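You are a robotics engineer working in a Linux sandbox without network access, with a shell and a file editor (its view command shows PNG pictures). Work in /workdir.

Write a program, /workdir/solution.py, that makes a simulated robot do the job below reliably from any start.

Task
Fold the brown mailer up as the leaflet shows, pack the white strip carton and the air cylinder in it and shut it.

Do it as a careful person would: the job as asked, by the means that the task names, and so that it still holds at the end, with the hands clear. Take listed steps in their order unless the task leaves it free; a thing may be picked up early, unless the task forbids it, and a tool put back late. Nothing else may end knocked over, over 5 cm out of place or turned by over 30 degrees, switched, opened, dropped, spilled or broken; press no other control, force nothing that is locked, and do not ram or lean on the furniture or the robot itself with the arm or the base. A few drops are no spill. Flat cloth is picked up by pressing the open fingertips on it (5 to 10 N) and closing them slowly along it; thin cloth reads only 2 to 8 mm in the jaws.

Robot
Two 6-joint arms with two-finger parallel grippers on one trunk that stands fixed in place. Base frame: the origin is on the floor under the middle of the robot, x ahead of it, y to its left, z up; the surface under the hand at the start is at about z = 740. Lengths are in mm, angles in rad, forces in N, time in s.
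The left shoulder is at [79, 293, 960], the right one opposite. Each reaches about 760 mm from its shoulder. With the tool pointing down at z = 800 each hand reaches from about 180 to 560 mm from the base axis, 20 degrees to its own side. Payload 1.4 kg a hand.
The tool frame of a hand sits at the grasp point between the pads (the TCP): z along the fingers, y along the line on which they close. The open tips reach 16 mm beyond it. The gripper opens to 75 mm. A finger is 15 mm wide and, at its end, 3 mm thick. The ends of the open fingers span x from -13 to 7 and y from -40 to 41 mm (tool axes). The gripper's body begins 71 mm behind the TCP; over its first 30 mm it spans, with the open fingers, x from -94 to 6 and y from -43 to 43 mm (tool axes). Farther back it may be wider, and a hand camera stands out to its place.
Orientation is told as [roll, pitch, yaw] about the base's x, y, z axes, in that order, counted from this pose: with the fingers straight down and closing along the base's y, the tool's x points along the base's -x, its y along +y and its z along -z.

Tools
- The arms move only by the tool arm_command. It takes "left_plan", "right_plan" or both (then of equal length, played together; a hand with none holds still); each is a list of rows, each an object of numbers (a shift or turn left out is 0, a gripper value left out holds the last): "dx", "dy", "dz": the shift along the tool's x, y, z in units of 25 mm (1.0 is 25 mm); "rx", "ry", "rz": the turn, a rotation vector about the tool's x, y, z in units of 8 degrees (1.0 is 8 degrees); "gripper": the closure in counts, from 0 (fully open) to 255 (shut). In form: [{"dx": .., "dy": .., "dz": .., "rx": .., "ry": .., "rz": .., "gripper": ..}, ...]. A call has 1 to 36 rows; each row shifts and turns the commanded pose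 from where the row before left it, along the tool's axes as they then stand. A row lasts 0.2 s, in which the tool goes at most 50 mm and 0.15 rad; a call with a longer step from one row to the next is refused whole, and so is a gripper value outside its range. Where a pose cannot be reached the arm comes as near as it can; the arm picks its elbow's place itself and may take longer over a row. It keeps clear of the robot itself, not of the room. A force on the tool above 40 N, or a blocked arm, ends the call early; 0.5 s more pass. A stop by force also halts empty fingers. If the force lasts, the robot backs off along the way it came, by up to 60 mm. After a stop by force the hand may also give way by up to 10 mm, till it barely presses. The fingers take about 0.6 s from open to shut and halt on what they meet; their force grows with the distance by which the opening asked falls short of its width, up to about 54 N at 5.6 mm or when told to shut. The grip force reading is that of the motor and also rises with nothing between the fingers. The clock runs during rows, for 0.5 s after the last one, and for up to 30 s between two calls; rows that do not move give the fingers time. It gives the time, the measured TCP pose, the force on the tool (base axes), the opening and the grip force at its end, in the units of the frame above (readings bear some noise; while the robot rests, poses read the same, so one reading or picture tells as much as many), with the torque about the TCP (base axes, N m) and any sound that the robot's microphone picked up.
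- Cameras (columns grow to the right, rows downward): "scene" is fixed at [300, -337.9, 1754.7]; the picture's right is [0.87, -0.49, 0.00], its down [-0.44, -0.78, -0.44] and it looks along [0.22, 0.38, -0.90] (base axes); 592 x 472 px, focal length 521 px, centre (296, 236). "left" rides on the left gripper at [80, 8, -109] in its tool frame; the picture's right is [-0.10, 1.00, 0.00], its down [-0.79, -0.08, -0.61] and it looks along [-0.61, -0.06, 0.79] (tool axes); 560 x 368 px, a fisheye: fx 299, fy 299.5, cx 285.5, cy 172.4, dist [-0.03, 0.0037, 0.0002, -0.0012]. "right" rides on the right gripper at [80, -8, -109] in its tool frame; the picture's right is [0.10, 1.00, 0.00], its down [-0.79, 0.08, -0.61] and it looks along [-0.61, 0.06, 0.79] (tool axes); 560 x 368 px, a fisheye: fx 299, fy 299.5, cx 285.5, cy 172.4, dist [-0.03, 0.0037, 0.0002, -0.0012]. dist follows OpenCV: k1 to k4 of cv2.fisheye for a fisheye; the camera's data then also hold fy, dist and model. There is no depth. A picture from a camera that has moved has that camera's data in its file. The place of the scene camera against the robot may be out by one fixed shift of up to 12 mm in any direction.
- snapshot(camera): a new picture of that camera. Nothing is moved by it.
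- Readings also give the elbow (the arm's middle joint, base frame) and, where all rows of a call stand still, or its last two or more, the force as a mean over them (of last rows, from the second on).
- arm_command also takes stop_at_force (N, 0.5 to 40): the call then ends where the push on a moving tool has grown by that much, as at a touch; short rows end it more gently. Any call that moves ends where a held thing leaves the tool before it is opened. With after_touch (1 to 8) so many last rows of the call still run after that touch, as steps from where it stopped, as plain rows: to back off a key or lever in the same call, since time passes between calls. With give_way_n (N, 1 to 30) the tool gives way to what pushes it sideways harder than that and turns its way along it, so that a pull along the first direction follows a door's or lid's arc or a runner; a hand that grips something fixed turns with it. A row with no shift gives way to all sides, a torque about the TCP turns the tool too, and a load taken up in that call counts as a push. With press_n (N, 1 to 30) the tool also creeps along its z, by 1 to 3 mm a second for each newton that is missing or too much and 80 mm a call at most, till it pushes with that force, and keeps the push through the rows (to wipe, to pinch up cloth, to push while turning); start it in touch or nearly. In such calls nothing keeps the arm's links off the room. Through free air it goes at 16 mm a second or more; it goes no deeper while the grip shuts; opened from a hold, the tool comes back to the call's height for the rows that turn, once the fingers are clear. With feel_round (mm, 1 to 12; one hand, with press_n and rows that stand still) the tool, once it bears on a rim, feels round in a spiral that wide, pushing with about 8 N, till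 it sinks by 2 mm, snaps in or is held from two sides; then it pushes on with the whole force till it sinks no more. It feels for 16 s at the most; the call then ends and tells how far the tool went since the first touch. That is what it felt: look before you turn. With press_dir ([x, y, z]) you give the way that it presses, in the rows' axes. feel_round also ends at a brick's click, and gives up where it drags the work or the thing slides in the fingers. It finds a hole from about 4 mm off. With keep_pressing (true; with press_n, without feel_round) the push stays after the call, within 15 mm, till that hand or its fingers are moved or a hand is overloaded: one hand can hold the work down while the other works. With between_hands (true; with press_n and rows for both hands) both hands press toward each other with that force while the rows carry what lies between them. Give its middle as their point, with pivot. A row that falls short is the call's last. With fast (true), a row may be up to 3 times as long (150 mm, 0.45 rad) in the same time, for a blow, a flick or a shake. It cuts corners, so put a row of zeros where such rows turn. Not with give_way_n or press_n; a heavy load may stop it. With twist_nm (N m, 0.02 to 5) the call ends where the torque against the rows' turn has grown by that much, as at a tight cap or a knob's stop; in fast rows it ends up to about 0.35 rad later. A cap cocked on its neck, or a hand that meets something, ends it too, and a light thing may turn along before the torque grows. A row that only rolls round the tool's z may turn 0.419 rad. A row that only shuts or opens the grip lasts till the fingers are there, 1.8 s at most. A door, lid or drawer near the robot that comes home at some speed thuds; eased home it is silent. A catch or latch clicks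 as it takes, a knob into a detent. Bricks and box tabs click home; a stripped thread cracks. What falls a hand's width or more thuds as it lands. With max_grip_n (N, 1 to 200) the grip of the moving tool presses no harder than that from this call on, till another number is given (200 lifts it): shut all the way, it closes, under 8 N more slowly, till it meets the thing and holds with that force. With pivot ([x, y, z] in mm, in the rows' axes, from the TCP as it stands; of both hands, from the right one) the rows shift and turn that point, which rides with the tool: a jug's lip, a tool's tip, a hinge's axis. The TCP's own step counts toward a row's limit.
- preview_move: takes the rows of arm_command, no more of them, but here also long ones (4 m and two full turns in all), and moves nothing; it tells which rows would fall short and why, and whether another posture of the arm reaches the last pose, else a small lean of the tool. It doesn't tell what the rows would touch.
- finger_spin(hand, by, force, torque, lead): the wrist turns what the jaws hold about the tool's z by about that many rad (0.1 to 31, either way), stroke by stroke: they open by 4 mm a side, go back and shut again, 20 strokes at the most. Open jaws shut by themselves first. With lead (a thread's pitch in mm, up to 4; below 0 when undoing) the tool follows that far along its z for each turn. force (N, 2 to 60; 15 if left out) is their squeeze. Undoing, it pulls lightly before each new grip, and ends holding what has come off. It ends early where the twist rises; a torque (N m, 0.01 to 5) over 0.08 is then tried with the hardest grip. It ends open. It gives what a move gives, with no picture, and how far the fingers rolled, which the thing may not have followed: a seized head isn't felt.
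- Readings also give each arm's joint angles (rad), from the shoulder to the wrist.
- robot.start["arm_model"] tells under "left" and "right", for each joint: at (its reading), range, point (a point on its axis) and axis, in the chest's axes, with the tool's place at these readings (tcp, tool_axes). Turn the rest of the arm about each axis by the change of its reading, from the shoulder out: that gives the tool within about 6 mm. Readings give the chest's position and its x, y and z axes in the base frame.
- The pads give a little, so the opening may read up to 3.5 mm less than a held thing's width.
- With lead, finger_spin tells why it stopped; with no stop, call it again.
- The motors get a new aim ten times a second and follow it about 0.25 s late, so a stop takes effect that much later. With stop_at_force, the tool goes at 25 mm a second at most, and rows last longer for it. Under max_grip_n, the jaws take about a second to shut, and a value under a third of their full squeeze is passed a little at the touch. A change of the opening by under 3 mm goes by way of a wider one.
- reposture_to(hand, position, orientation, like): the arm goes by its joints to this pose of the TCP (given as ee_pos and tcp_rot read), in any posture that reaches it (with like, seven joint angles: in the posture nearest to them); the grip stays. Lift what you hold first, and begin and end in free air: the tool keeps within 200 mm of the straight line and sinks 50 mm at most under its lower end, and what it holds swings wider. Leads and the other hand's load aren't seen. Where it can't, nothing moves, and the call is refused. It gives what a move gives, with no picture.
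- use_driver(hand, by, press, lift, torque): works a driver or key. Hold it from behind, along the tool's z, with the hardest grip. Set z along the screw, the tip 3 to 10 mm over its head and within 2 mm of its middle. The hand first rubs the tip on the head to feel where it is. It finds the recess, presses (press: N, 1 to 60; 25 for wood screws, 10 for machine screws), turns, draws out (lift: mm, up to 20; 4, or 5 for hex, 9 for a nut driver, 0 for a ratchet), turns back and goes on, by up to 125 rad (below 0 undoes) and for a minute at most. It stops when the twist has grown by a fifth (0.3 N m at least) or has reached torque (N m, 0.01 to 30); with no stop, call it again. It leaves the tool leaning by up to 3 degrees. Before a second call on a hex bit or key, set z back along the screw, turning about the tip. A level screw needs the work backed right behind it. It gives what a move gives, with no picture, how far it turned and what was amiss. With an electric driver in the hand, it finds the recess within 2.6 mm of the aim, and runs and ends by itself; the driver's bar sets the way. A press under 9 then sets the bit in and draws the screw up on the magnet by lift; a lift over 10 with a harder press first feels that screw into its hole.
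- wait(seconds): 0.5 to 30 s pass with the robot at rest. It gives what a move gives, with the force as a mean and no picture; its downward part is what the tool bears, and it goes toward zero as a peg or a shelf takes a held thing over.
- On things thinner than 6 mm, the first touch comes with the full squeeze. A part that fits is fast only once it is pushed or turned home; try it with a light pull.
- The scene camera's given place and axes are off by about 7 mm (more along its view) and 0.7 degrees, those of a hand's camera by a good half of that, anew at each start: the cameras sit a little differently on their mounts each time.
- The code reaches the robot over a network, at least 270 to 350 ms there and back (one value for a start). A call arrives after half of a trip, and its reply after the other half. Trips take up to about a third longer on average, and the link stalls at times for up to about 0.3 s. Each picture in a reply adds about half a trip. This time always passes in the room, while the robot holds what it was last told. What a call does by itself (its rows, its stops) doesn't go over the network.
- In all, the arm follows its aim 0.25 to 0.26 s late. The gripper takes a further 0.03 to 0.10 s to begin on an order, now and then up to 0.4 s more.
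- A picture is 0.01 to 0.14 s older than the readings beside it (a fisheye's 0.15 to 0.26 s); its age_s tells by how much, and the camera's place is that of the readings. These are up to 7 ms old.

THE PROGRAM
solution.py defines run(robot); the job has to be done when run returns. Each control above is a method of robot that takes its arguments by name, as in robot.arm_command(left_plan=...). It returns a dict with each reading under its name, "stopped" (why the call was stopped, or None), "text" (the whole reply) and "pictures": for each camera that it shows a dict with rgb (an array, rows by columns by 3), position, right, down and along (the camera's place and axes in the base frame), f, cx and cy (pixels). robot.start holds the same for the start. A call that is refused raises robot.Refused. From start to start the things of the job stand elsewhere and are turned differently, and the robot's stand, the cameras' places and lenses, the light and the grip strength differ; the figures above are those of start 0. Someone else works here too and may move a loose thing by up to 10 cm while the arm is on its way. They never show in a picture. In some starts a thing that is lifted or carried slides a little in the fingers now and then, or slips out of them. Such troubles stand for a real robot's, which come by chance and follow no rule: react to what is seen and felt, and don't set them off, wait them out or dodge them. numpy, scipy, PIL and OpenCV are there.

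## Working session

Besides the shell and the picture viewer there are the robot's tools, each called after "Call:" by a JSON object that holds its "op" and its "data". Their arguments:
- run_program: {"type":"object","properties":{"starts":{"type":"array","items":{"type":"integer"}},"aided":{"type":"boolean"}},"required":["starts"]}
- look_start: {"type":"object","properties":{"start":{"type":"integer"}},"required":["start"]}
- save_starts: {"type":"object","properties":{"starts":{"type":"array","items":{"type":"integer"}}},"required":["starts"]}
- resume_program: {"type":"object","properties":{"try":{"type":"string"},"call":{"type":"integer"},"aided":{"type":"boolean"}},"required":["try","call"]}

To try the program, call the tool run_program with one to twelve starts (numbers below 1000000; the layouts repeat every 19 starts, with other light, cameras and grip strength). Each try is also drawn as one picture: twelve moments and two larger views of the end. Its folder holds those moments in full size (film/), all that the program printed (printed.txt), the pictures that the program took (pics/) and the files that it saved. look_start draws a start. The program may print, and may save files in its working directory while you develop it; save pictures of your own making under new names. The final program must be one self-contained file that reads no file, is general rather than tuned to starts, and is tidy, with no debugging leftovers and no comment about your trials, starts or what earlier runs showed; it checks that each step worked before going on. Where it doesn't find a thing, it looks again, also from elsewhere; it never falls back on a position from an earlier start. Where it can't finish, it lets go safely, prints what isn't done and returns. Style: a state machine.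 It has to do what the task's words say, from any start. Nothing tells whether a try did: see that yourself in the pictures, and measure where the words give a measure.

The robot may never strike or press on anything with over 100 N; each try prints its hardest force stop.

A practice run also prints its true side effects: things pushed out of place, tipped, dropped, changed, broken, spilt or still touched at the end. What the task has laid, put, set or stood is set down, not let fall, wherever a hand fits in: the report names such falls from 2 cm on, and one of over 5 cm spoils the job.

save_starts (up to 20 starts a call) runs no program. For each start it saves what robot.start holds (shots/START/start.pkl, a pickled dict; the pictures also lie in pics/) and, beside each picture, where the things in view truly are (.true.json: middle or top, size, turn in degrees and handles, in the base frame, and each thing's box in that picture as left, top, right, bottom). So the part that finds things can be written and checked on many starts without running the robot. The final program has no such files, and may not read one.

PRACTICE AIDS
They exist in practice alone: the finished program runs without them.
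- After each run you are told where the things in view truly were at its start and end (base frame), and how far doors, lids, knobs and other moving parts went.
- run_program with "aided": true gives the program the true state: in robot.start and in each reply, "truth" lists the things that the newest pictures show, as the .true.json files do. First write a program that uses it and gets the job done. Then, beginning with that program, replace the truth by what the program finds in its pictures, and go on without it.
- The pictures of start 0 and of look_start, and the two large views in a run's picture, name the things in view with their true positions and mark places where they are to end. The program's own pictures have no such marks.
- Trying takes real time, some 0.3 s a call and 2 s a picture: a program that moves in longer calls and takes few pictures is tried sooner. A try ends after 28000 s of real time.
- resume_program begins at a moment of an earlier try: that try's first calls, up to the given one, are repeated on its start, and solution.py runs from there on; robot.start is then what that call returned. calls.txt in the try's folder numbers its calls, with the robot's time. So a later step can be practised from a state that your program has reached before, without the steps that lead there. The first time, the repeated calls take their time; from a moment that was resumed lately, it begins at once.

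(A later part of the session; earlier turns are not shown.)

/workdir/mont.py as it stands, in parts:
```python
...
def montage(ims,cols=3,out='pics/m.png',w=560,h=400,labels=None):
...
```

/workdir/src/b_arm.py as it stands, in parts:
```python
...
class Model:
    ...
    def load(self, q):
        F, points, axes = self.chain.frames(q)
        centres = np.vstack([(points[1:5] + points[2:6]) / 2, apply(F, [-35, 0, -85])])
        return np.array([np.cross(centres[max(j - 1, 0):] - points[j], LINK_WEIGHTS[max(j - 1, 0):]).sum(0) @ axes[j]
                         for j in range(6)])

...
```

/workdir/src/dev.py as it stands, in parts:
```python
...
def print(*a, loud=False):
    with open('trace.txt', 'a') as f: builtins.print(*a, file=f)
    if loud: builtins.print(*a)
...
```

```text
truly, at the start (base frame, mm): brown mailer middle [296.0, -91.0, 741.0], turned -73.0 degrees; white strip carton middle [532.0, -256.0, 750.0], turned -169.0 degrees; brown mailer inside top [300.0, -90.0, 743.0], turned -73.0 degrees; air cylinder middle [354.0, 269.0, 749.0], turned 126.0 degrees; brown mailer left back ear middle [343.0, 56.0, 741.0], turned to 0.0 degrees (shut 90.0, open 0.0); brown mailer left wall top middle [245.0, 71.0, 741.0], turned to 0.0 degrees (shut 90.0, open 0.0); brown mailer left outer wall middle [255.0, 38.0, 741.0], turned to -0.0 degrees (shut 90.0, open 0.0); brown mailer left lid wing middle [433.0, 73.0, 741.0], turned to 0.0 degrees (shut 90.0, open 0.0); brown mailer left inner wall middle [234.0, 104.0, 741.0], turned to 0.0 degrees (shut 90.0, open 0.0); brown mailer back wall middle [382.0, -64.0, 741.0], turned to -0.0 degrees (shut 90.0, open 0.0); red plug gauge middle [432.0, -508.0, 782.0], turned -90.0 degrees; brown mailer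 left front ear middle [173.0, 3.0, 741.0], turned to -0.0 degrees (shut 90.0, open 0.0); brown mailer lid middle [467.0, -37.0, 741.0], turned to -0.0 degrees (shut 90.0, open 0.0); green plug gauge middle [432.0, -578.0, 782.0], turned -90.0 degrees; brown mailer tuck flap middle [548.0, -11.0, 741.0], turned to -0.0 degrees (shut 90.0, open 0.0); brown mailer front wall middle [210.0, -118.0, 741.0], turned to 0.0 degrees (shut 90.0, open 0.0)
truly, at the end (base frame, mm): brown mailer middle [410.0, 0.0, 741.0], turned -91.0 degrees; white strip carton middle [421.0, -27.0, 785.0], turned -98.0 degrees; brown mailer inside top [414.0, 0.0, 743.0], turned -91.0 degrees; air cylinder middle [524.0, 332.0, 749.0], turned 154.0 degrees; leaflet middle [245.0, 561.0, 873.0], turned 180.0 degrees; green plug gauge middle [432.0, -578.0, 782.0], turned -90.0 degrees; red plug gauge middle [432.0, -508.0, 782.0], turned -90.0 degrees; yellow oil bottle middle [462.0, -652.0, 790.0], turned -90.0 degrees; brown mailer left lid wing middle [482.0, 114.0, 862.0], turned to 1.2 degrees (shut 90.0, open 0.0); brown mailer left wall top middle [412.0, 101.0, 805.0], turned to 78.4 degrees (shut 90.0, open 0.0); brown mailer left front ear middle [376.0, 101.0, 774.0], turned to 89.5 degrees (shut 90.0, open 0.0); brown mailer left outer wall middle [412.0, 104.0, 773.0], turned to 89.6 degrees (shut 90.0, open 0.0); brown mailer left inner wall middle [412.0, 97.0, 775.0], turned to 100.8 degrees (shut 90.0, open 0.0)
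truly, parts that move: brown mailer left back ear turns from 90 (shut) to 0 (open) degrees: 0 at the start, -8.2 to 145.8 on the way, 89.5 at the end; brown mailer left wall top turns from 90 (shut) to 0 (open) degrees: 0 at the start, 0 to 79.9 on the way, 78.4 at the end; brown mailer left outer wall turns from 90 (shut) to 0 (open) degrees: -0 at the start, -0 to 90.7 on the way, 89.6 at the end; brown mailer left lid wing turns from 90 (shut) to 0 (open) degrees: 0 at the start, 0 to 3.9 on the way, 1.2 at the end; brown mailer left inner wall turns from 90 (shut) to 0 (open) degrees: 0 at the start, 0 to 127.9 on the way, 100.8 at the end; brown mailer back wall turns from 90 (shut) to 0 (open) degrees: -0 at the start, -0 to 138.8 on the way, 83.8 at the end; brown mailer left front ear turns from 90 (shut) to 0 (open) degrees: -0 at the start, -5.9 to 146.3 on the way, 89.5 at the end; brown mailer lid turns from 90 (shut) to 0 (open) degrees: -0 at the start, -0 to 15.2 on the way, 1.6 at the end
pack carton: the carton was not found
pack carton: the carton was not found
pack carton: the carton was not found
pack carton: the carton was not found
pack carton: the carton was not found
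pack carton: the carton was not found
pack carton: the carton was not found
pack carton: the carton was not found
pack carton: the carton was not found
pack carton: the carton was not found
Not done: pack carton, pack cylinder, wing left, wing right, tuck, shut

start 250: the program ran to its end; ended at 1047 s after 443 calls; force stops 0; side effects: none; picture: runs/070_start250/film.png
truly, at the start (base frame, mm): brown mailer middle [325.0, 156.0, 741.0], turned -118.0 degrees; white strip carton middle [496.0, -216.0, 750.0], turned -76.0 degrees; brown mailer inside top [329.0, 154.0, 743.0], turned -118.0 degrees; air cylinder middle [275.0, 361.0, 751.0], turned -19.0 degrees; red plug gauge middle [432.0, -408.0, 782.0], turned -90.0 degrees; brown mailer left front ear middle [306.0, 309.0, 741.0], turned to -0.0 degrees (shut 90.0, open 0.0); green plug gauge middle [432.0, -478.0, 782.0], turned -90.0 degrees; brown mailer front wall middle [245.0, 199.0, 742.0], turned to 0.0 degrees (shut 90.0, open 0.0); brown mailer left outer wall middle [389.0, 275.0, 741.0], turned to -0.0 degrees (shut 90.0, open 0.0); brown mailer left wall top middle [405.0, 306.0, 741.0], turned to -0.0 degrees (shut 90.0, open 0.0); brown mailer left inner wall middle [421.0, 336.0, 741.0], turned to -0.0 degrees (shut 90.0, open 0.0); brown mailer left back ear middle [463.0, 226.0, 741.0], turned to 0.0 degrees (shut 90.0, open 0.0); yellow oil bottle middle [462.0, -552.0, 790.0], turned -90.0 degrees; brown mailer back wall middle [405.0, 114.0, 741.0], turned to -0.0 degrees (shut 90.0, open 0.0); brown mailer right front ear middle [187.0, 87.0, 741.0], turned to -0.0 degrees (shut 90.0, open 0.0); brown mailer right outer wall middle [262.0, 37.0, 741.0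], turned to 0.0 degrees (shut 90.0, open 0.0)
truly, at the end (base frame, mm): brown mailer middle [410.0, 17.0, 741.0], turned -93.0 degrees; green plug gauge middle [432.0, -478.0, 782.0], turned -90.0 degrees; leaflet middle [245.0, 661.0, 873.0], turned 180.0 degrees; red plug gauge middle [432.0, -408.0, 782.0], turned -90.0 degrees; yellow oil bottle middle [462.0, -552.0, 790.0], turned -90.0 degrees; brown mailer left wall top middle [415.0, 117.0, 805.0], turned to 78.1 degrees (shut 90.0, open 0.0); brown mailer left front ear middle [379.0, 119.0, 775.0], turned to 89.5 degrees (shut 90.0, open 0.0); brown mailer left outer wall middle [416.0, 120.0, 773.0], turned to 89.6 degrees (shut 90.0, open 0.0); brown mailer left inner wall middle [415.0, 113.0, 775.0], turned to 101.1 degrees (shut 90.0, open 0.0)
truly, parts that move: brown mailer left front ear turns from 90 (shut) to 0 (open) degrees: -0 at the start, -8.4 to 148.3 on the way, 89.5 at the end; brown mailer front wall turns from 90 (shut) to 0 (open) degrees: 0 at the start, 0 to 138.9 on the way, 83.4 at the end; brown mailer left outer wall turns from 90 (shut) to 0 (open) degrees: -0 at the start, -0 to 90.5 on the way, 89.6 at the end; brown mailer left wall top turns from 90 (shut) to 0 (open) degrees: -0 at the start, -0.2 to 80.2 on the way, 78.1 at the end; brown mailer left inner wall turns from 90 (shut) to 0 (open) degrees: -0 at the start, -0.3 to 131.2 on the way, 101.1 at the end; brown mailer left back ear turns from 90 (shut) to 0 (open) degrees: 0 at the start, -7.1 to 147.1 on the way, 89.5 at the end; brown mailer back wall turns from 90 (shut) to 0 (open) degrees: -0 at the start, -0 to 138.3 on the way, 86.7 at the end; brown mailer right front ear turns from 90 (shut) to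 0 (open) degrees: -0 at the start, -8.4 to 145.8 on the way, 89.5 at the end
The mailer is packed and shut.
```

```bash
cd /workdir && cp solution.py old/final_070.py && ls runs/070_start249 runs/070_start249/film && ls runs/070_start249/pics | wc -l && cat > ends.py <<'E'
import sys,glob,cv2,numpy as np
ims=[]
for d in sorted(glob.glob(f'runs/{sys.argv[1]}_start*')):
    fs=sorted(glob.glob(d+'/film/*.png')+glob.glob(d+'/film/*.jpg'))
    im=cv2.imread(d+'/film.png'); ims.append((d,im))
print(ims[0][1].shape, fs)
E
python3 ends.py 070
```

```text
runs/070_start249:
calls.txt
film
film.png
pics
printed.txt
solution.py

runs/070_start249/film:
00_0s.png
01_153s.png
02_540s.png
03_797s.png
04_925s.png
05_1016s.png
06_1086s.png
07_1202s.png
08_1244s.png
09_1273s.png
10_1332s.png
11_1373s.png
292
(1000, 1280, 3) ['runs/070_start250/film/00_0s.png', 'runs/070_start250/film/01_49s.png', 'runs/070_start250/film/02_97s.png', 'runs/070_start250/film/03_163s.png', 'runs/070_start250/film/04_267s.png', 'runs/070_start250/film/05_371s.png', 'runs/070_start250/film/06_472s.png', 'runs/070_start250/film/07_560s.png', 'runs/070_start250/film/08_712s.png', 'runs/070_start250/film/09_806s.png', 'runs/070_start250/film/10_989s.png', 'runs/070_start250/film/11_1047s.png']
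```

View /workdir/runs/070_start249/film.png

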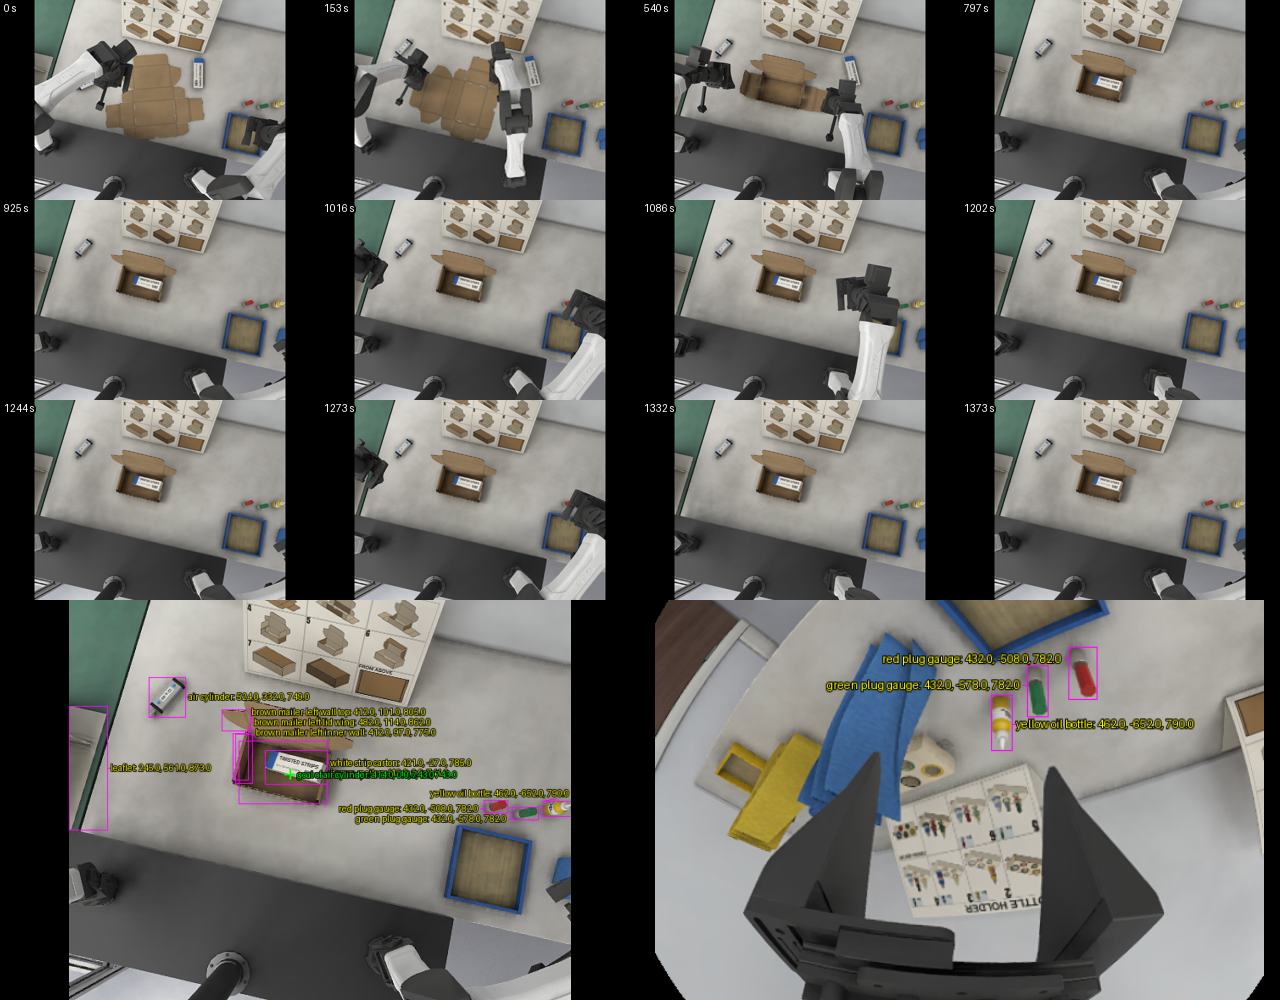

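```bash
cd /workdir && awk '/def look_at/{f=1} /def clear_table/{exit} f{print}' src/e_job.py | cut -c1-220; awk '/def bring_near/{f=1} /def wing\(/{exit} f{print}' src/e_job.py | cut -c1-220; grep -n "" runs/070_start249/calls.txt | awk -F: '$1>300 && $1<345' | cut -c1-170
```

```text
    def look_at(self, name, near, reach, level=0):
        """An item's pose as its hand's camera sees it near a point, or None."""
        value, place = self.eyes.look(ITEM_HAND[name]).find_item(name, near, reach, level)
        #% self.arms.robot.compare_item(name, value, place)
        return place if value > (MATCH_INSIDE if level else MATCH) else None

    def pick(self, name, goals):
        """Takes an item for one of the goals. Gives the hand's ways at both places, and that goal."""
        hand, width = ITEM_HAND[name], ITEMS[name][1]
        for attempt in range(6):
            place = self.items[name]
            _, lookout, grip, end, goal = self.holds(name, goals)
            if grip is None:
                raise Trouble(f'the {name} lies out of reach')
            self.arms.travel(hand, lookout, rest=1)
            seen = self.look_at(name, place[:3, 3], 110)
            if seen is not None:
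                self.items[name] = seen @ pose(R=rz(180 * (abs(yaw_of(inv(place) @ seen)) > 90)))
                if gap(place, self.items[name])[0] > 20 or gap(place, self.items[name])[1] > .17:
                    continue
            elif attempt % 3 < 2:
                self.find(name)
                continue
            start, wide = grip.moved(self.items[name]), width + 22 if abs(grip.R[1, 2]) > .1 else OPEN
            self.arms.go({hand: [start.but(width=wide).shifted(0, 0, 45), start]}, step=22, rest=1)
            self.arms.go({hand: [start.but(width=0)]}, rest=3, max_grip_n=30)
            if abs(self.arms.width(hand) - width) < 6:
                return start, end, goal
            self.arms.go({hand: [start.but(width=wide)]}, rest=2, max_grip_n=200)
            self.arms.go({hand: [start.shifted(z=85)]})
            self.find(name)
        raise Trouble(f'the {name} could not be picked up')

    def set_down(self, name, way, room):
        """Lowers a held item the last bit, opens the jaws by `room` and lifts the hand."""
        hand = ITEM_HAND[name]
        self.arms.go({hand: [way.but(push=(0, 0, -2))]}, step=8, rest=1)
        self.arms.go({hand: [way.but(width=min(ITEMS[name][1] + room, OPEN))]}, rest=2, max_grip_n=200)
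        self.arms.go({hand: [way.shifted(z=30), way.shifted(z=95)]}, step=20)

    def carrying_height(self, name, start, stop):
        """How high the held item goes between two ways: over bare table low, in case it slips."""
        half = self.arms.halfway(ITEM_HAND[name], start, stop)
        ways = [a.toward(b, s) for a, b in ((start, half), (half, stop)) for s in np.linspace(0, 1, 8)]
        swept = Floor.cells(*[apply(way.T @ inv(start.T) @ self.items[name], footprint(name, 8)) for way in ways])
        mailer = Floor.cells(apply(self.box, [(x, y, 0) for x, y in band(-75, 75, 115)]))
        bare = self.eyes.clear(Floor.POINTS[swept]).mean() > .99 and not (swept & mailer).any()
        return next((z for z in (35, 60) if bare and max(self.eyes.risk(way.shifted(z=z - 10)) for way in ways) < 10), 95)

    def beside_wing(self, name, end):
        """The way beside a way in the mailer at which the hand can turn its item without meeting the lid's wing."""
        side, (_, y, z) = SIGN[ITEM_HAND[name]], apply(inv(self.box), end.P)
        return end.but(P=apply(self.box, (-10, side * (230 + max(0, side * y)), z)))

    def transfer(self, name, goals, packing=False):
        """Picks an item up and sets it down at one of the goals. Into the mailer it goes over the side wall."""
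        hand = ITEM_HAND[name]
        for _ in range(6):
            start, end, goal = self.pick(name, goals)
            stop = self.beside_wing(name, end) if packing else end
            low = self.carrying_height(name, start, stop)
            high = 85 if packing else low
            try:
                self.arms.go({hand: [start.shifted(z=low)]}, step=30, keep=True)
                self.arms.travel(hand, stop.shifted(z=low), keep=True)
                self.arms.go({hand: [stop.shifted(z=high), end.shifted(z=high), end.shifted(z=14)]}, step=25, keep=True)
                if self.arms.width(hand) > ITEMS[name][1] - 6:
                    self.items[name] = goal
                    return self.set_down(name, end, 8 if packing else 30)
            except Slip:
                pass
            except Trouble:
                if abs(self.arms.width(hand) - ITEMS[name][1]) < 6:
                    self.arms.go({hand: [self.arms.way[hand].but(P=(*self.arms.way[hand].P[:2], start.P[2] + 85))]})
                    self.arms.travel(hand, start.shifted(z=85))
                    self.set_down(name, start, 30)
                raise
            self.find(name)
            self.arms.anchor()
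        raise Trouble(f'the {name} keeps slipping out of the jaws')

    def bring_near(self, name, goals):
        """Parks an item anew if it can't be taken well with the grip that the goals need. Tells whether it did.

        If the mailer is in the hand's way even for that, it is slid to the other side first.
        """
        cost = self.holds(name, goals).cost
        if cost < 80:
            return False
        spots = self.parking(name, Floor.cells(WORK_AREA), PARKS[name])
        easiest = self.holds(name, spots).cost
        if min(cost, easiest) == math.inf:
            self.find(name)
            self.slide(pose((0, -75 * SIGN[ITEM_HAND[name]], 0)) @ on_table(*STRAIGHT))
            self.review()
        elif easiest + 20 > cost or self.visits[f'pack {name}'] > 3 and cost < math.inf:
            return False
        self.transfer(name, spots)
        return True

    def finger(self, hand, x, y, z, width=0, back=8):
        """A hand in or over the open mailer, closing from front to back, with its wrist clear of the lid."""
        return Way((x, SIGN[hand] * y, z), lean(0, -90, 0, back), width=width).sided(hand).moved(self.box)

    def shift(self, name):
        """Takes an item that lies in the mailer, lifts it a little and sets it down at its place."""
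        hand, width, place = ITEM_HAND[name], ITEMS[name][1], inv(self.box) @ self.items[name]
        turn = about(self.items[name][:3, 3], (0, 0, 1), wrap(yaw_of(place) - 90, 180))
        grip = lambda T, z, wide: self.finger(hand, T[0, 3], T[1, 3] + 25 * SIGN[hand], z, wide, 11 if name == 'carton' else 4)
        start, end = grip(place, 10, width + 12).moved(turn), grip(PACKING[name][0], 11, None)
        self.arms.travel(hand, self.finger(hand, -10, 45 * SIGN[hand], 110))
        self.arms.go({hand: [start.shifted(z=70), start]}, step=15, rest=1)
        self.arms.go({hand: [start.but(width=0)]}, rest=3, max_grip_n=30)
        if abs(self.arms.width(hand) - width) < 6:
            self.arms.go({hand: [start.but(width=None).shifted(z=14), end.shifted(z=13)]}, step=8)
            self.items[name] = self.box @ PACKING[name][0]
            self.set_down(name, end, 8)
        else:
            self.set_down(name, start, 12)

    def push_back(self, name):
        """Spreads the jaws between the front wall and the item, which slides it to the back wall."""
        hand, x = ITEM_HAND[name], self.corners(name)[:, 0].min() - 15
        at = lambda x, z, width=0: self.finger(hand, x, 0, z, width)
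        self.arms.travel(hand, at(x, 95))
        self.arms.go({hand: [at(x, 12)]}, step=20)
        self.arms.go({hand: [at(-25, 12, 14), at(-20, 12, 29), at(-15, 12, 44)]}, step=3, rest=2)
        self.arms.go({hand: [at(-16, 13, 26), at(-16, 20), at(-12, 95)]}, step=25)
        self.items[name] = self.box @ pose((32, 0, 0), rz(90))

    def pack(self, name):
        """Sets an item down in the mailer, clear of where the wings come down. The carton goes to the back."""
        hand, (place, front) = ITEM_HAND[name], PACKING[name]
        x, y, _ = self.corners(name).T
        if self.inside(name) and x.min() > front:
            return 'pack cylinder' if name == 'carton' else 'wing left'
        self.ready()
        if not self.inside(name):
            goals = [(0, self.box @ place)]
            if self.bring_near(name, goals):
                return f'pack {name}'
            self.transfer(name, goals, packing=True)
        elif name == 'carton' and x.min() > -35 and abs(y.mean() - place[1, 3]) < 12:
            self.push_back(name)
        else:
            self.shift(name)
        self.arms.travel(hand, self.finger(hand, -10, 45 * SIGN[hand], 110, OPEN), rest=1)
        seen = self.look_at(name, self.items[name][:3, 3], 60, CARD)
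        self.arms.go({hand: [self.finger(hand, -40, 170 * SIGN[hand], 120)]})
        self.review()
        if seen is None:
            self.find(name)
        else:
            self.items[name] = seen
        return f'pack {name}'

301:301 712.5 s arm_command
302:302 714.2 s arm_command
303:303 716.3 s arm_command
304:304 718.5 s arm_command
305:305 718.9 s snapshot
306:306 721.9 s arm_command
307:307 722.9 s reposture_to
308:308 724.0 s reposture_to
309:309 726.3 s arm_command
310:310 726.6 s snapshot
311:311 729.4 s arm_command
312:312 732.2 s arm_command
313:313 733.5 s arm_command
314:314 736.3 s arm_command
315:315 739.9 s arm_command
316:316 741.8 s arm_command
317:317 744.2 s arm_command
318:318 746.3 s arm_command
319:319 751.1 s arm_command
320:320 751.6 s snapshot
321:321 754.7 s arm_command
322:322 755.0 s snapshot
323:323 757.5 s arm_command
324:324 760.4 s arm_command
325:325 760.7 s snapshot
326:326 763.2 s arm_command
327:327 766.9 s arm_command
328:328 767.3 s snapshot
329:329 770.6 s arm_command
330:330 774.1 s arm_command
331:331 774.4 s snapshot
332:332 776.7 s arm_command
333:333 777.0 s snapshot
334:334 780.9 s arm_command
335:335 781.2 s snapshot
336:336 784.3 s arm_command
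337:337 784.6 s snapshot
338:338 788.5 s arm_command
339:339 788.8 s snapshot
340:340 790.5 s arm_command
341:341 794.1 s arm_command
342:342 795.2 s reposture_to
343:343 796.2 s reposture_to
344:344 796.6 s snapshot
```

```bash
cd /workdir && ls runs/070_start249/pics | grep png | tr '\n' ' ' | cut -c1-1100
```

```text
000_left.png 000_right.png 000_scene.png 006_scene.png 008_left.png 011_left.png 013_left.png 016_left.png 018_left.png 021_left.png 023_left.png 028_right.png 030_right.png 033_right.png 035_right.png 038_right.png 040_right.png 043_right.png 045_scene.png 046_scene.png 049_right.png 062_left.png 080_scene.png 087_scene.png 095_scene.png 140_scene.png 146_scene.png 156_scene.png 165_scene.png 171_scene.png 190_scene.png 208_scene.png 221_scene.png 255_scene.png 290_scene.png 315_scene.png 346_scene.png 351_right.png 361_scene.png 363_scene.png 366_scene.png 369_scene.png 372_right.png 374_right.png 376_right.png 378_right.png 380_right.png 385_scene.png 390_right.png 395_scene.png 397_scene.png 400_scene.png 403_scene.png 406_right.png 408_right.png 410_right.png 412_right.png 414_right.png 419_scene.png 424_right.png 429_scene.png 431_scene.png 434_scene.png 437_scene.png 440_right.png 442_right.png 444_right.png 446_right.png 448_right.png 453_scene.png 458_right.png 463_scene.png 465_scene.png 468_scene.png 471_scene.png 474_right.png 476_right.png 478_right.png 480_right.png 482
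```

```bash
cd /workdir && python3 - <<'E'
import cv2, mont
d='runs/070_start249/'
fs=['pics/315_scene.png','pics/346_scene.png','pics/351_right.png','pics/361_scene.png','pics/385_scene.png','pics/390_right.png']
mont.montage([cv2.imread(d+f)[...,::-1] for f in fs],3,labels=fs)
E
cat mont.py | head -20; grep snapshot runs/070_start249/calls.txt | head -50 | tr '\n' ';'; cat runs/070_start249/pics/351_right.json | head -c 600
```

```text
import sys,pickle,cv2,numpy as np,glob,os
def load(run):
    d=sorted(glob.glob(f'runs/{int(run):03d}_*'))[0]
    f=glob.glob(d+'/**/log.pkl',recursive=True)[0]
    return pickle.load(open(f,'rb'))
def pics(log):
    return [(tag,c,p,r) for tag,r,_ in log if tag.startswith('snap') for c,p in r['pictures'].items()]
def montage(ims,cols=3,out='pics/m.png',w=560,h=400,labels=None):
    T=[]
    for i,a in enumerate(ims):
        s=min(w/a.shape[1],h/a.shape[0]); a=cv2.resize(a,None,fx=s,fy=s,interpolation=cv2.INTER_CUBIC if s>1 else cv2.INTER_AREA)
        t=np.zeros((h,w,3),np.uint8); t[:a.shape[0],:a.shape[1]]=a[:h,:w]
        if labels: cv2.putText(t,labels[i],(3,14),0,0.5,(255,255,0),1,cv2.LINE_AA)
        T.append(t)
    while len(T)%cols: T.append(np.zeros_like(T[0]))
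    cv2.imwrite(out,np.vstack([np.hstack(T[k:k+cols]) for k in range(0,len(T),cols)])[...,::-1])
if __name__=='__main__':
    P=pics(load(sys.argv[1])); sel=eval('list(range(len(P)))['+sys.argv[2]+']') if ':' in sys.argv[2] else eval('['+sys.argv[2]+']')
    cols=int(sys.argv[3]) if len(sys.argv)>3 else 3
    w=int(sys.argv[4]) if len(sys.argv)>4 else 560
5 8.6 s snapshot;7 13.6 s snapshot;9 17.0 s snapshot;11 20.8 s snapshot;13 23.9 s snapshot;15 26.9 s snapshot;17 30.7 s snapshot;19 34.5 s snapshot;22 44.0 s snapshot;24 47.4 s snapshot;26 51.2 s snapshot;28 54.2 s snapshot;30 57.2 s snapshot;32 61.0 s snapshot;34 64.9 s snapshot;36 75.1 s snapshot;37 76.3 s snapshot;39 82.3 s snapshot;49 103.2 s snapshot;63 131.7 s snapshot;69 145.4 s snapshot;76 158.1 s snapshot;114 246.5 s snapshot;119 267.7 s snapshot;127 302.3 s snapshot;135 318.7 s snapshot;141 334.9 s snapshot;158 385.8 s snapshot;174 435.7 s snapshot;186 466.0 s snapshot;218 540.0 s snapshot;251 603.4 s snapshot;275 659.7 s snapshot;305 718.9 s snapshot;310 726.6 s snapshot;320 751.6 s snapshot;322 755.0 s snapshot;325 760.7 s snapshot;328 767.3 s snapshot;331 774.4 s snapshot;333 777.0 s snapshot;335 781.2 s snapshot;337 784.6 s snapshot;339 788.8 s snapshot;344 796.6 s snapshot;349 805.6 s snapshot;354 815.7 s snapshot;356 819.2 s snapshot;359 825.1 s snapshot;362 831.7 s snapshot;{"position": [399.7, -406.2, 942.9], "right": [-0.5238, 0.8503, -0.0531], "down": [0.4638, 0.3369, 0.8194], "along": [0.7145, 0.4045, -0.5708], "f": 299.0, "cx": 285.5, "cy": 172.4, "fy": 299.5, "dist": [-0.03, 0.0037, 0.0002, -0.0012], "model": "fisheye", "age_s": 0.21}
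```

View /workdir/pics/m.png

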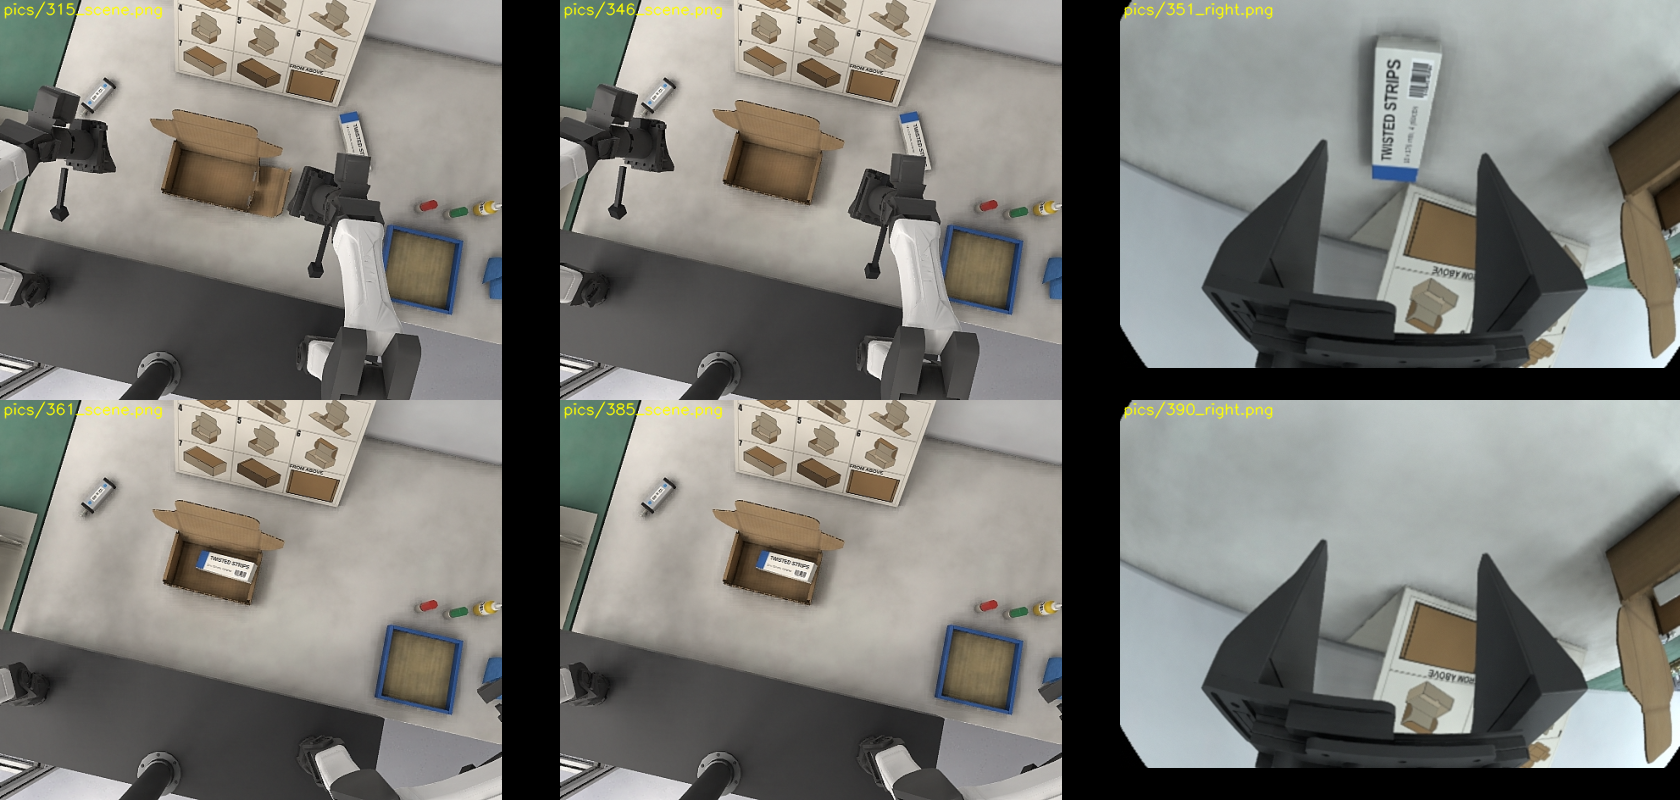

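```bash
cd /workdir && cat > ends.py <<'E'
import sys,glob,cv2,json,numpy as np,mont
ims=[];labels=[]
for d in sorted(glob.glob(f'runs/{sys.argv[1]}_start*')):
    im=cv2.imread(sorted(glob.glob(d+'/film/*.png'))[-1])[...,::-1]
    c=json.load(open(d+'/pics/000_scene.json')); P=np.array([395,12,790])-c['position']
    z=P@c['along']; u=int(c['cx']+c['f']*(P@c['right'])/z); v=int(c['cy']+c['f']*(P@c['down'])/z)
    w=int(c['f']*175/z); h=int(w*.75); im=cv2.copyMakeBorder(im,200,200,200,200,0)
    ims.append(im[v+200-h:v+200+h,u+200-w:u+200+w]); labels.append(d[5:])
mont.montage(ims,4,w=400,h=300,labels=labels)
E
python3 ends.py 070
```

```text
(no output)
```

View /workdir/pics/m.png

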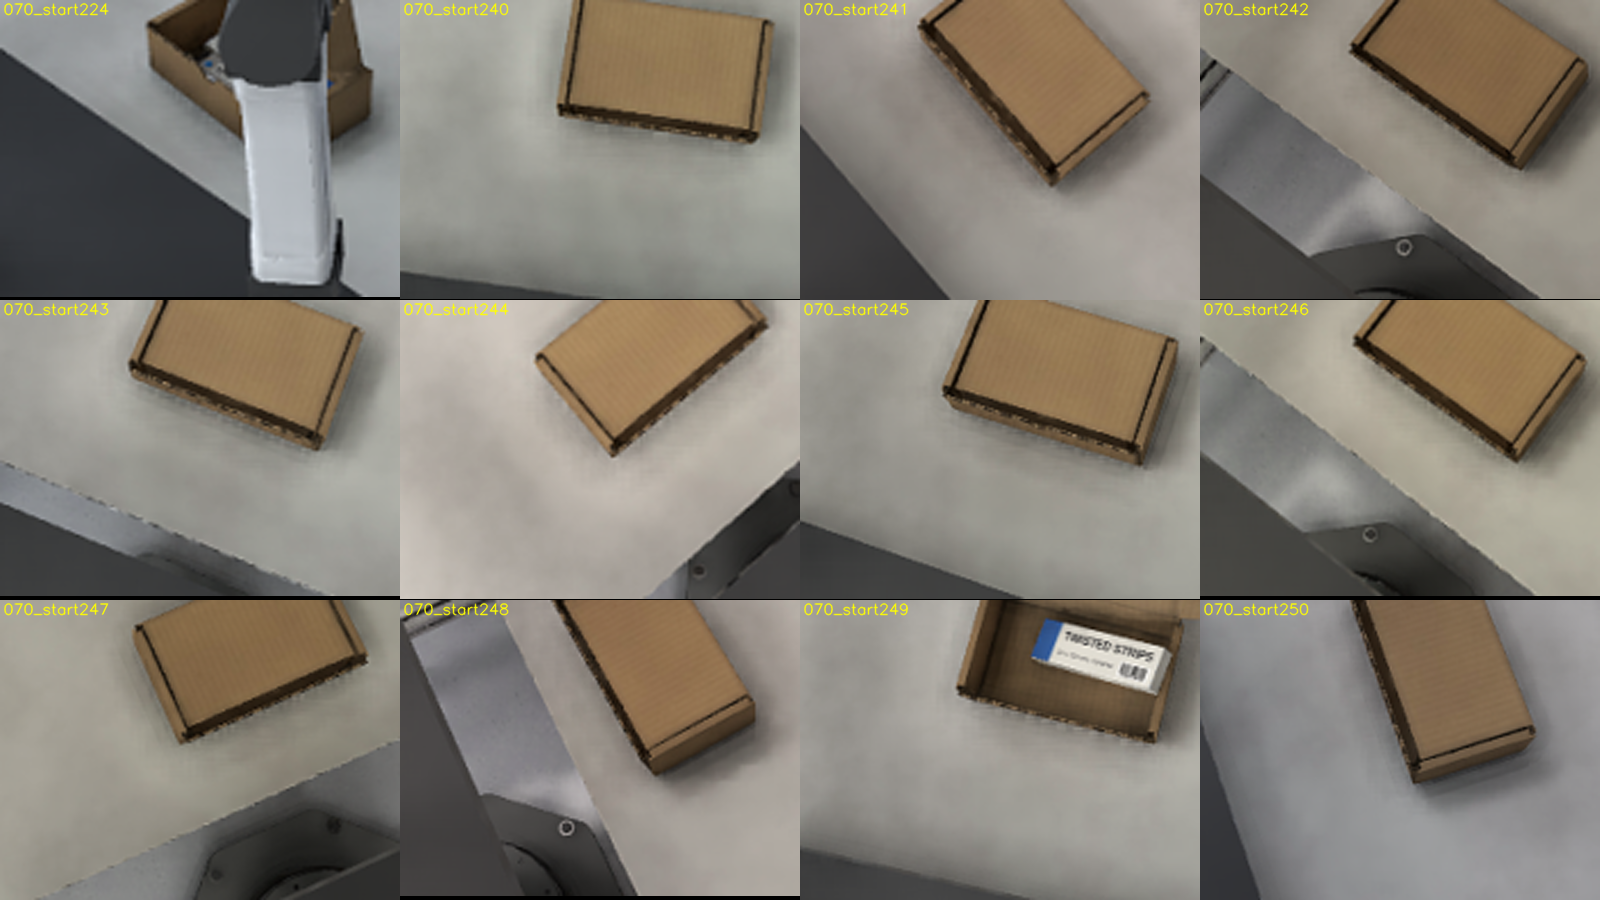

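View /workdir/runs/070_start224/film.png

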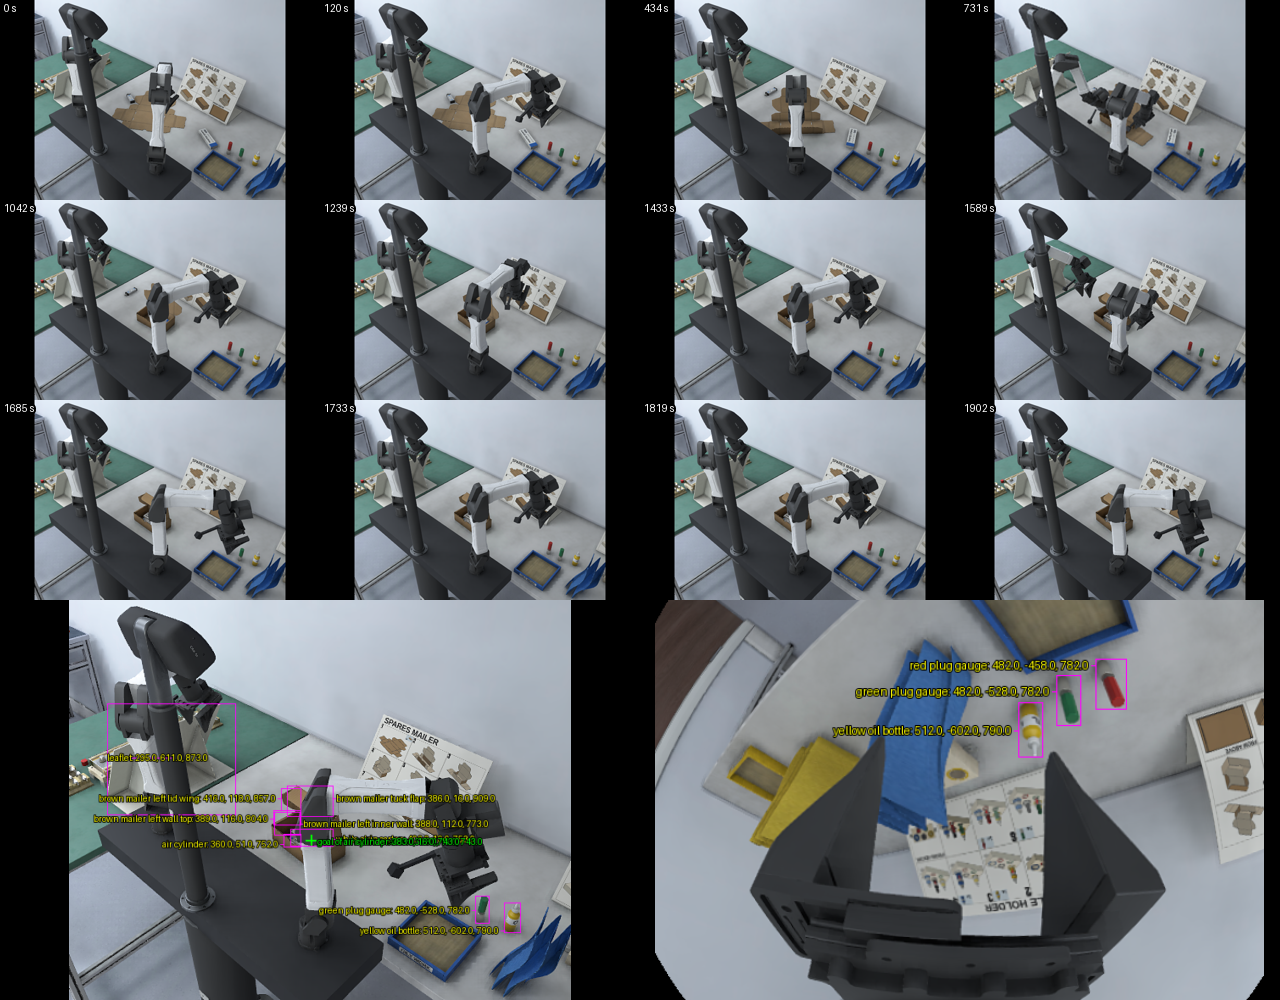

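```bash
cd /workdir && grep -A4 -E "other_vie.*#[0-9]+ (left|right)" runs/0[56]*/trace.txt | grep -E "#|see " | cut -c6-170 | head -50; echo; grep -E "#[0-9]+ scene|   see " runs/069_start234/trace.txt | awk '/#/{if(l)print h" | "l; h=$0; l=""} /see /{l=$0} END{print h" | "l}' | cut -c1-170
```

```text
063_start105/trace.txt:141 other_vie:6 #27 left
063_start105/trace.txt-   see 0.97 19859 M(356,-20,45.4) err(-0.6,2.7,-0.2)
063_start105/trace.txt:276 other_vie:6 #36 left
063_start105/trace.txt-   see 0.91 19256 M(377,2,0.4) err(-3.2,1.4,-0.3)
063_start105/trace.txt-   see 0.90 19060 M(377,1,0.5) err(-3.1,0.9,-0.2)
063_start105/trace.txt-   see 0.71 15987 M(376,2,0.4) err(-3.4,1.4,-0.3)
063_start105/trace.txt:311 other_vie:6 #39 left
063_start105/trace.txt-   see 0.94 20869 M(375,10,0.0) err(-2.8,1.9,0.4)
063_start105/trace.txt-   see 0.90 20808 M(375,9,0.0) err(-2.9,1.8,0.4)
063_start105/trace.txt-   see 0.89 20120 M(375,10,-0.0) err(-2.9,1.9,0.3)
063_start105/trace.txt:430 other_vie:6 #58 left
063_start105/trace.txt-   see 0.86 14635 M(372,30,1.9) err(-5.6,2.4,0.2)
063_start105/trace.txt:456 other_vie:6 #61 left
063_start105/trace.txt-   see 0.86 12625 M(372,29,1.8) err(-5.6,1.3,0.2)
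063_start105/trace.txt-   see 0.78 11115 M(372,29,1.7) err(-5.8,1.3,0.0)
063_start105/trace.txt-   see 0.86 12618 M(372,29,1.8) err(-5.9,1.3,0.2) Lw=82/88 B=86/? F=86/?
063_start105/trace.txt:482 other_vie:6 #64 left
063_start105/trace.txt-   see 0.88 13312 M(373,28,1.8) err(-5.0,0.7,0.2)
063_start105/trace.txt-   see 0.79 12282 M(373,28,1.8) err(-4.8,0.7,0.2)
063_start105/trace.txt-   see 0.89 13328 M(373,28,1.8) err(-5.1,0.7,0.1) Rw=89/? B=88/? F=86/?
063_start105/trace.txt:531 other_vie:6 #70 left RFe=90 Ri=99
063_start105/trace.txt-   see 0.91 11466 M(382,34,-0.6) err(-2.7,1.5,-0.2)
063_start105/trace.txt-   see 0.72 8593 M(382,34,-0.7) err(-2.8,1.6,-0.3)
063_start105/trace.txt-   see 0.71 9374 M(383,34,-0.5) err(-1.9,1.4,-0.1)
063_start105/trace.txt:551 other_vie:6 #74 left
063_start105/trace.txt-   see 0.89 11721 M(386,39,-0.8) err(-2.1,0.9,0.6)
063_start105/trace.txt:571 other_vie:6 #78 left
063_start105/trace.txt-   see 0.90 11883 M(386,42,-1.2) err(-3.7,0.5,0.2)
063_start105/trace.txt:591 other_vie:6 #82 left
063_start105/trace.txt-   see 0.88 12156 M(392,46,-1.5) err(-1.4,0.9,0.9)
063_start105/trace.txt:611 other_vie:6 #86 left
063_start105/trace.txt-   see 0.90 12304 M(393,50,-2.4) err(-3.5,0.5,-0.0)
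063_start105/trace.txt:631 other_vie:6 #90 left
063_start105/trace.txt-   see 0.91 12299 M(395,54,-3.0) err(-3.8,0.8,0.3)
063_start105/trace.txt:651 other_vie:6 #94 left
063_start105/trace.txt-   see 0.90 12613 M(398,58,-3.5) err(-4.5,1.3,-0.2)
063_start105/trace.txt:671 other_vie:6 #98 left
063_start105/trace.txt-   see 0.91 12869 M(402,62,-4.1) err(-2.9,1.0,0.2)
063_start105/trace.txt:691 other_vie:6 #102 left
063_start105/trace.txt-   see 0.91 12934 M(403,64,-4.7) err(-3.1,0.4,-0.4)
063_start105/trace.txt:711 other_vie:6 #106 left
063_start105/trace.txt-   see 0.90 12929 M(405,67,-5.3) err(-4.3,0.4,0.1)
063_start105/trace.txt:731 other_vie:6 #110 left
063_start105/trace.txt-   see 0.92 13231 M(409,73,-6.2) err(-3.7,1.0,0.2)
064_start105/trace.txt:133 other_vie:6 #26 left M(343,-45,88.8)
064_start105/trace.txt-   see 0.97 22369 M(341,-43,88.6) err(4.1,2.6,-0.0)
064_start105/trace.txt-   see 0.97 22369 M(341,-43,88.6) err(4.1,2.6,-0.0)
064_start105/trace.txt-   see 0.97 22369 M(341,-43,88.6) err(4.1,2.6,-0.0) F=82/?
064_start105/trace.txt:149 other_vie:6 #29 left
064_start105/trace.txt-   see 0.96 18997 M(362,-14,44.6) err(2.4,3.8,-0.0)

84 see:3 #24 scene |    see 0.93 2416 M(323,-11,78.2) err(-0.2,-2.6,-0.1)
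90 see:3 #25 scene |    see 0.88 2169 M(331,-52,88.6) err(0.8,0.0,-0.2)
126 overviews:10 #27 scene |    see 0.84 1592 M(329,-53,87.3) err(2.3,-1.1,-0.1) B=27/? tilt=1/?
141 overviews:10 #29 scene |    see 0.96 20810 M(326,-56,87.1) err(-0.2,2.0,-0.3) B=81/? tilt=0/?
159 overviews:10 #32 scene |    see 0.98 20814 M(325,-55,86.8) err(1.0,2.9,-0.5) F=82/?
171 see:3 #34 scene |    see 0.86 874 M(362,-16,45.7) err(7.3,-2.2,1.1)
181 overviews:10 #36 scene |    see 0.89 27860 M(372,15,-0.3) err(-3.8,0.1,-0.6)
208 overviews:10 #39 scene |    see 0.97 29505 M(372,15,-0.2) err(-3.1,0.4,-0.5) RFe=90/? F=74/? RBe=83/? B=65/?
235 overviews:10 #42 scene |    see 0.97 28203 M(374,14,-0.2) err(-1.3,-0.8,-0.6) LFe=79/87 F=71/? LBe=89/83 B=63/?
258 overviews:10 #45 scene |    see 0.95 25038 M(374,15,-0.3) err(-2.1,0.4,-0.7) B=79/? F=83/?
293 overviews:10 #48 scene |    see 0.96 24308 M(371,10,-0.5) err(-2.9,0.1,-0.9) Lo=20/19 Lt=2/4 Li=63/61
339 overviews:10 #51 scene |    see 0.87 19847 M(383,5,-1.4) err(-3.0,-0.5,-0.7) Lo=87/90 Lt=79/79 Li=100/100 LFe=89/90 LBe=90/90 B=83/? F=83/?
382 overviews:10 #54 scene |    see 0.95 1895 M(384,16,-2.3) err(-1.4,2.4,-0.7) Ro=20/? Rt=0/? Ri=61/?
420 overviews:10 #56 scene |    see 0.89 21019 M(399,16,-3.0) err(-2.6,0.4,-0.3) Ro=91/? Rt=58/? Ri=101/? RFe=88/? RBe=86/? B=83/? F=82/?
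448 overviews:10 #61 scene |    see 0.87 16813 M(399,16,-2.9) err(-2.7,0.2,-0.3)
470 overviews:10 #65 scene |    see 0.88 16466 M(393,19,-0.0) err(-1.5,-0.6,-0.4)
498 overviews:10 #70 scene M(394,15,1.0) |    see 0.88 14437 M(386,20,1.1) err(-3.0,-0.0,-0.2)
524 overviews:10 #73 scene |    see 0.89 12594 M(388,19,1.2) err(-1.8,-0.6,-0.2) Lw=84/88 B=86/? F=81/?
550 overviews:10 #76 scene |    see 0.77 23020 M(393,18,-3.2) err(-3.5,-4.9,-0.7) lid=26/23 flap=118/116
600 overviews:10 #84 scene |    see 0.97 1594 M(393,20,-1.3) err(-0.7,3.6,-0.7) lid=107/? flap=81/? Lw=87/89 Rw=89/?
```

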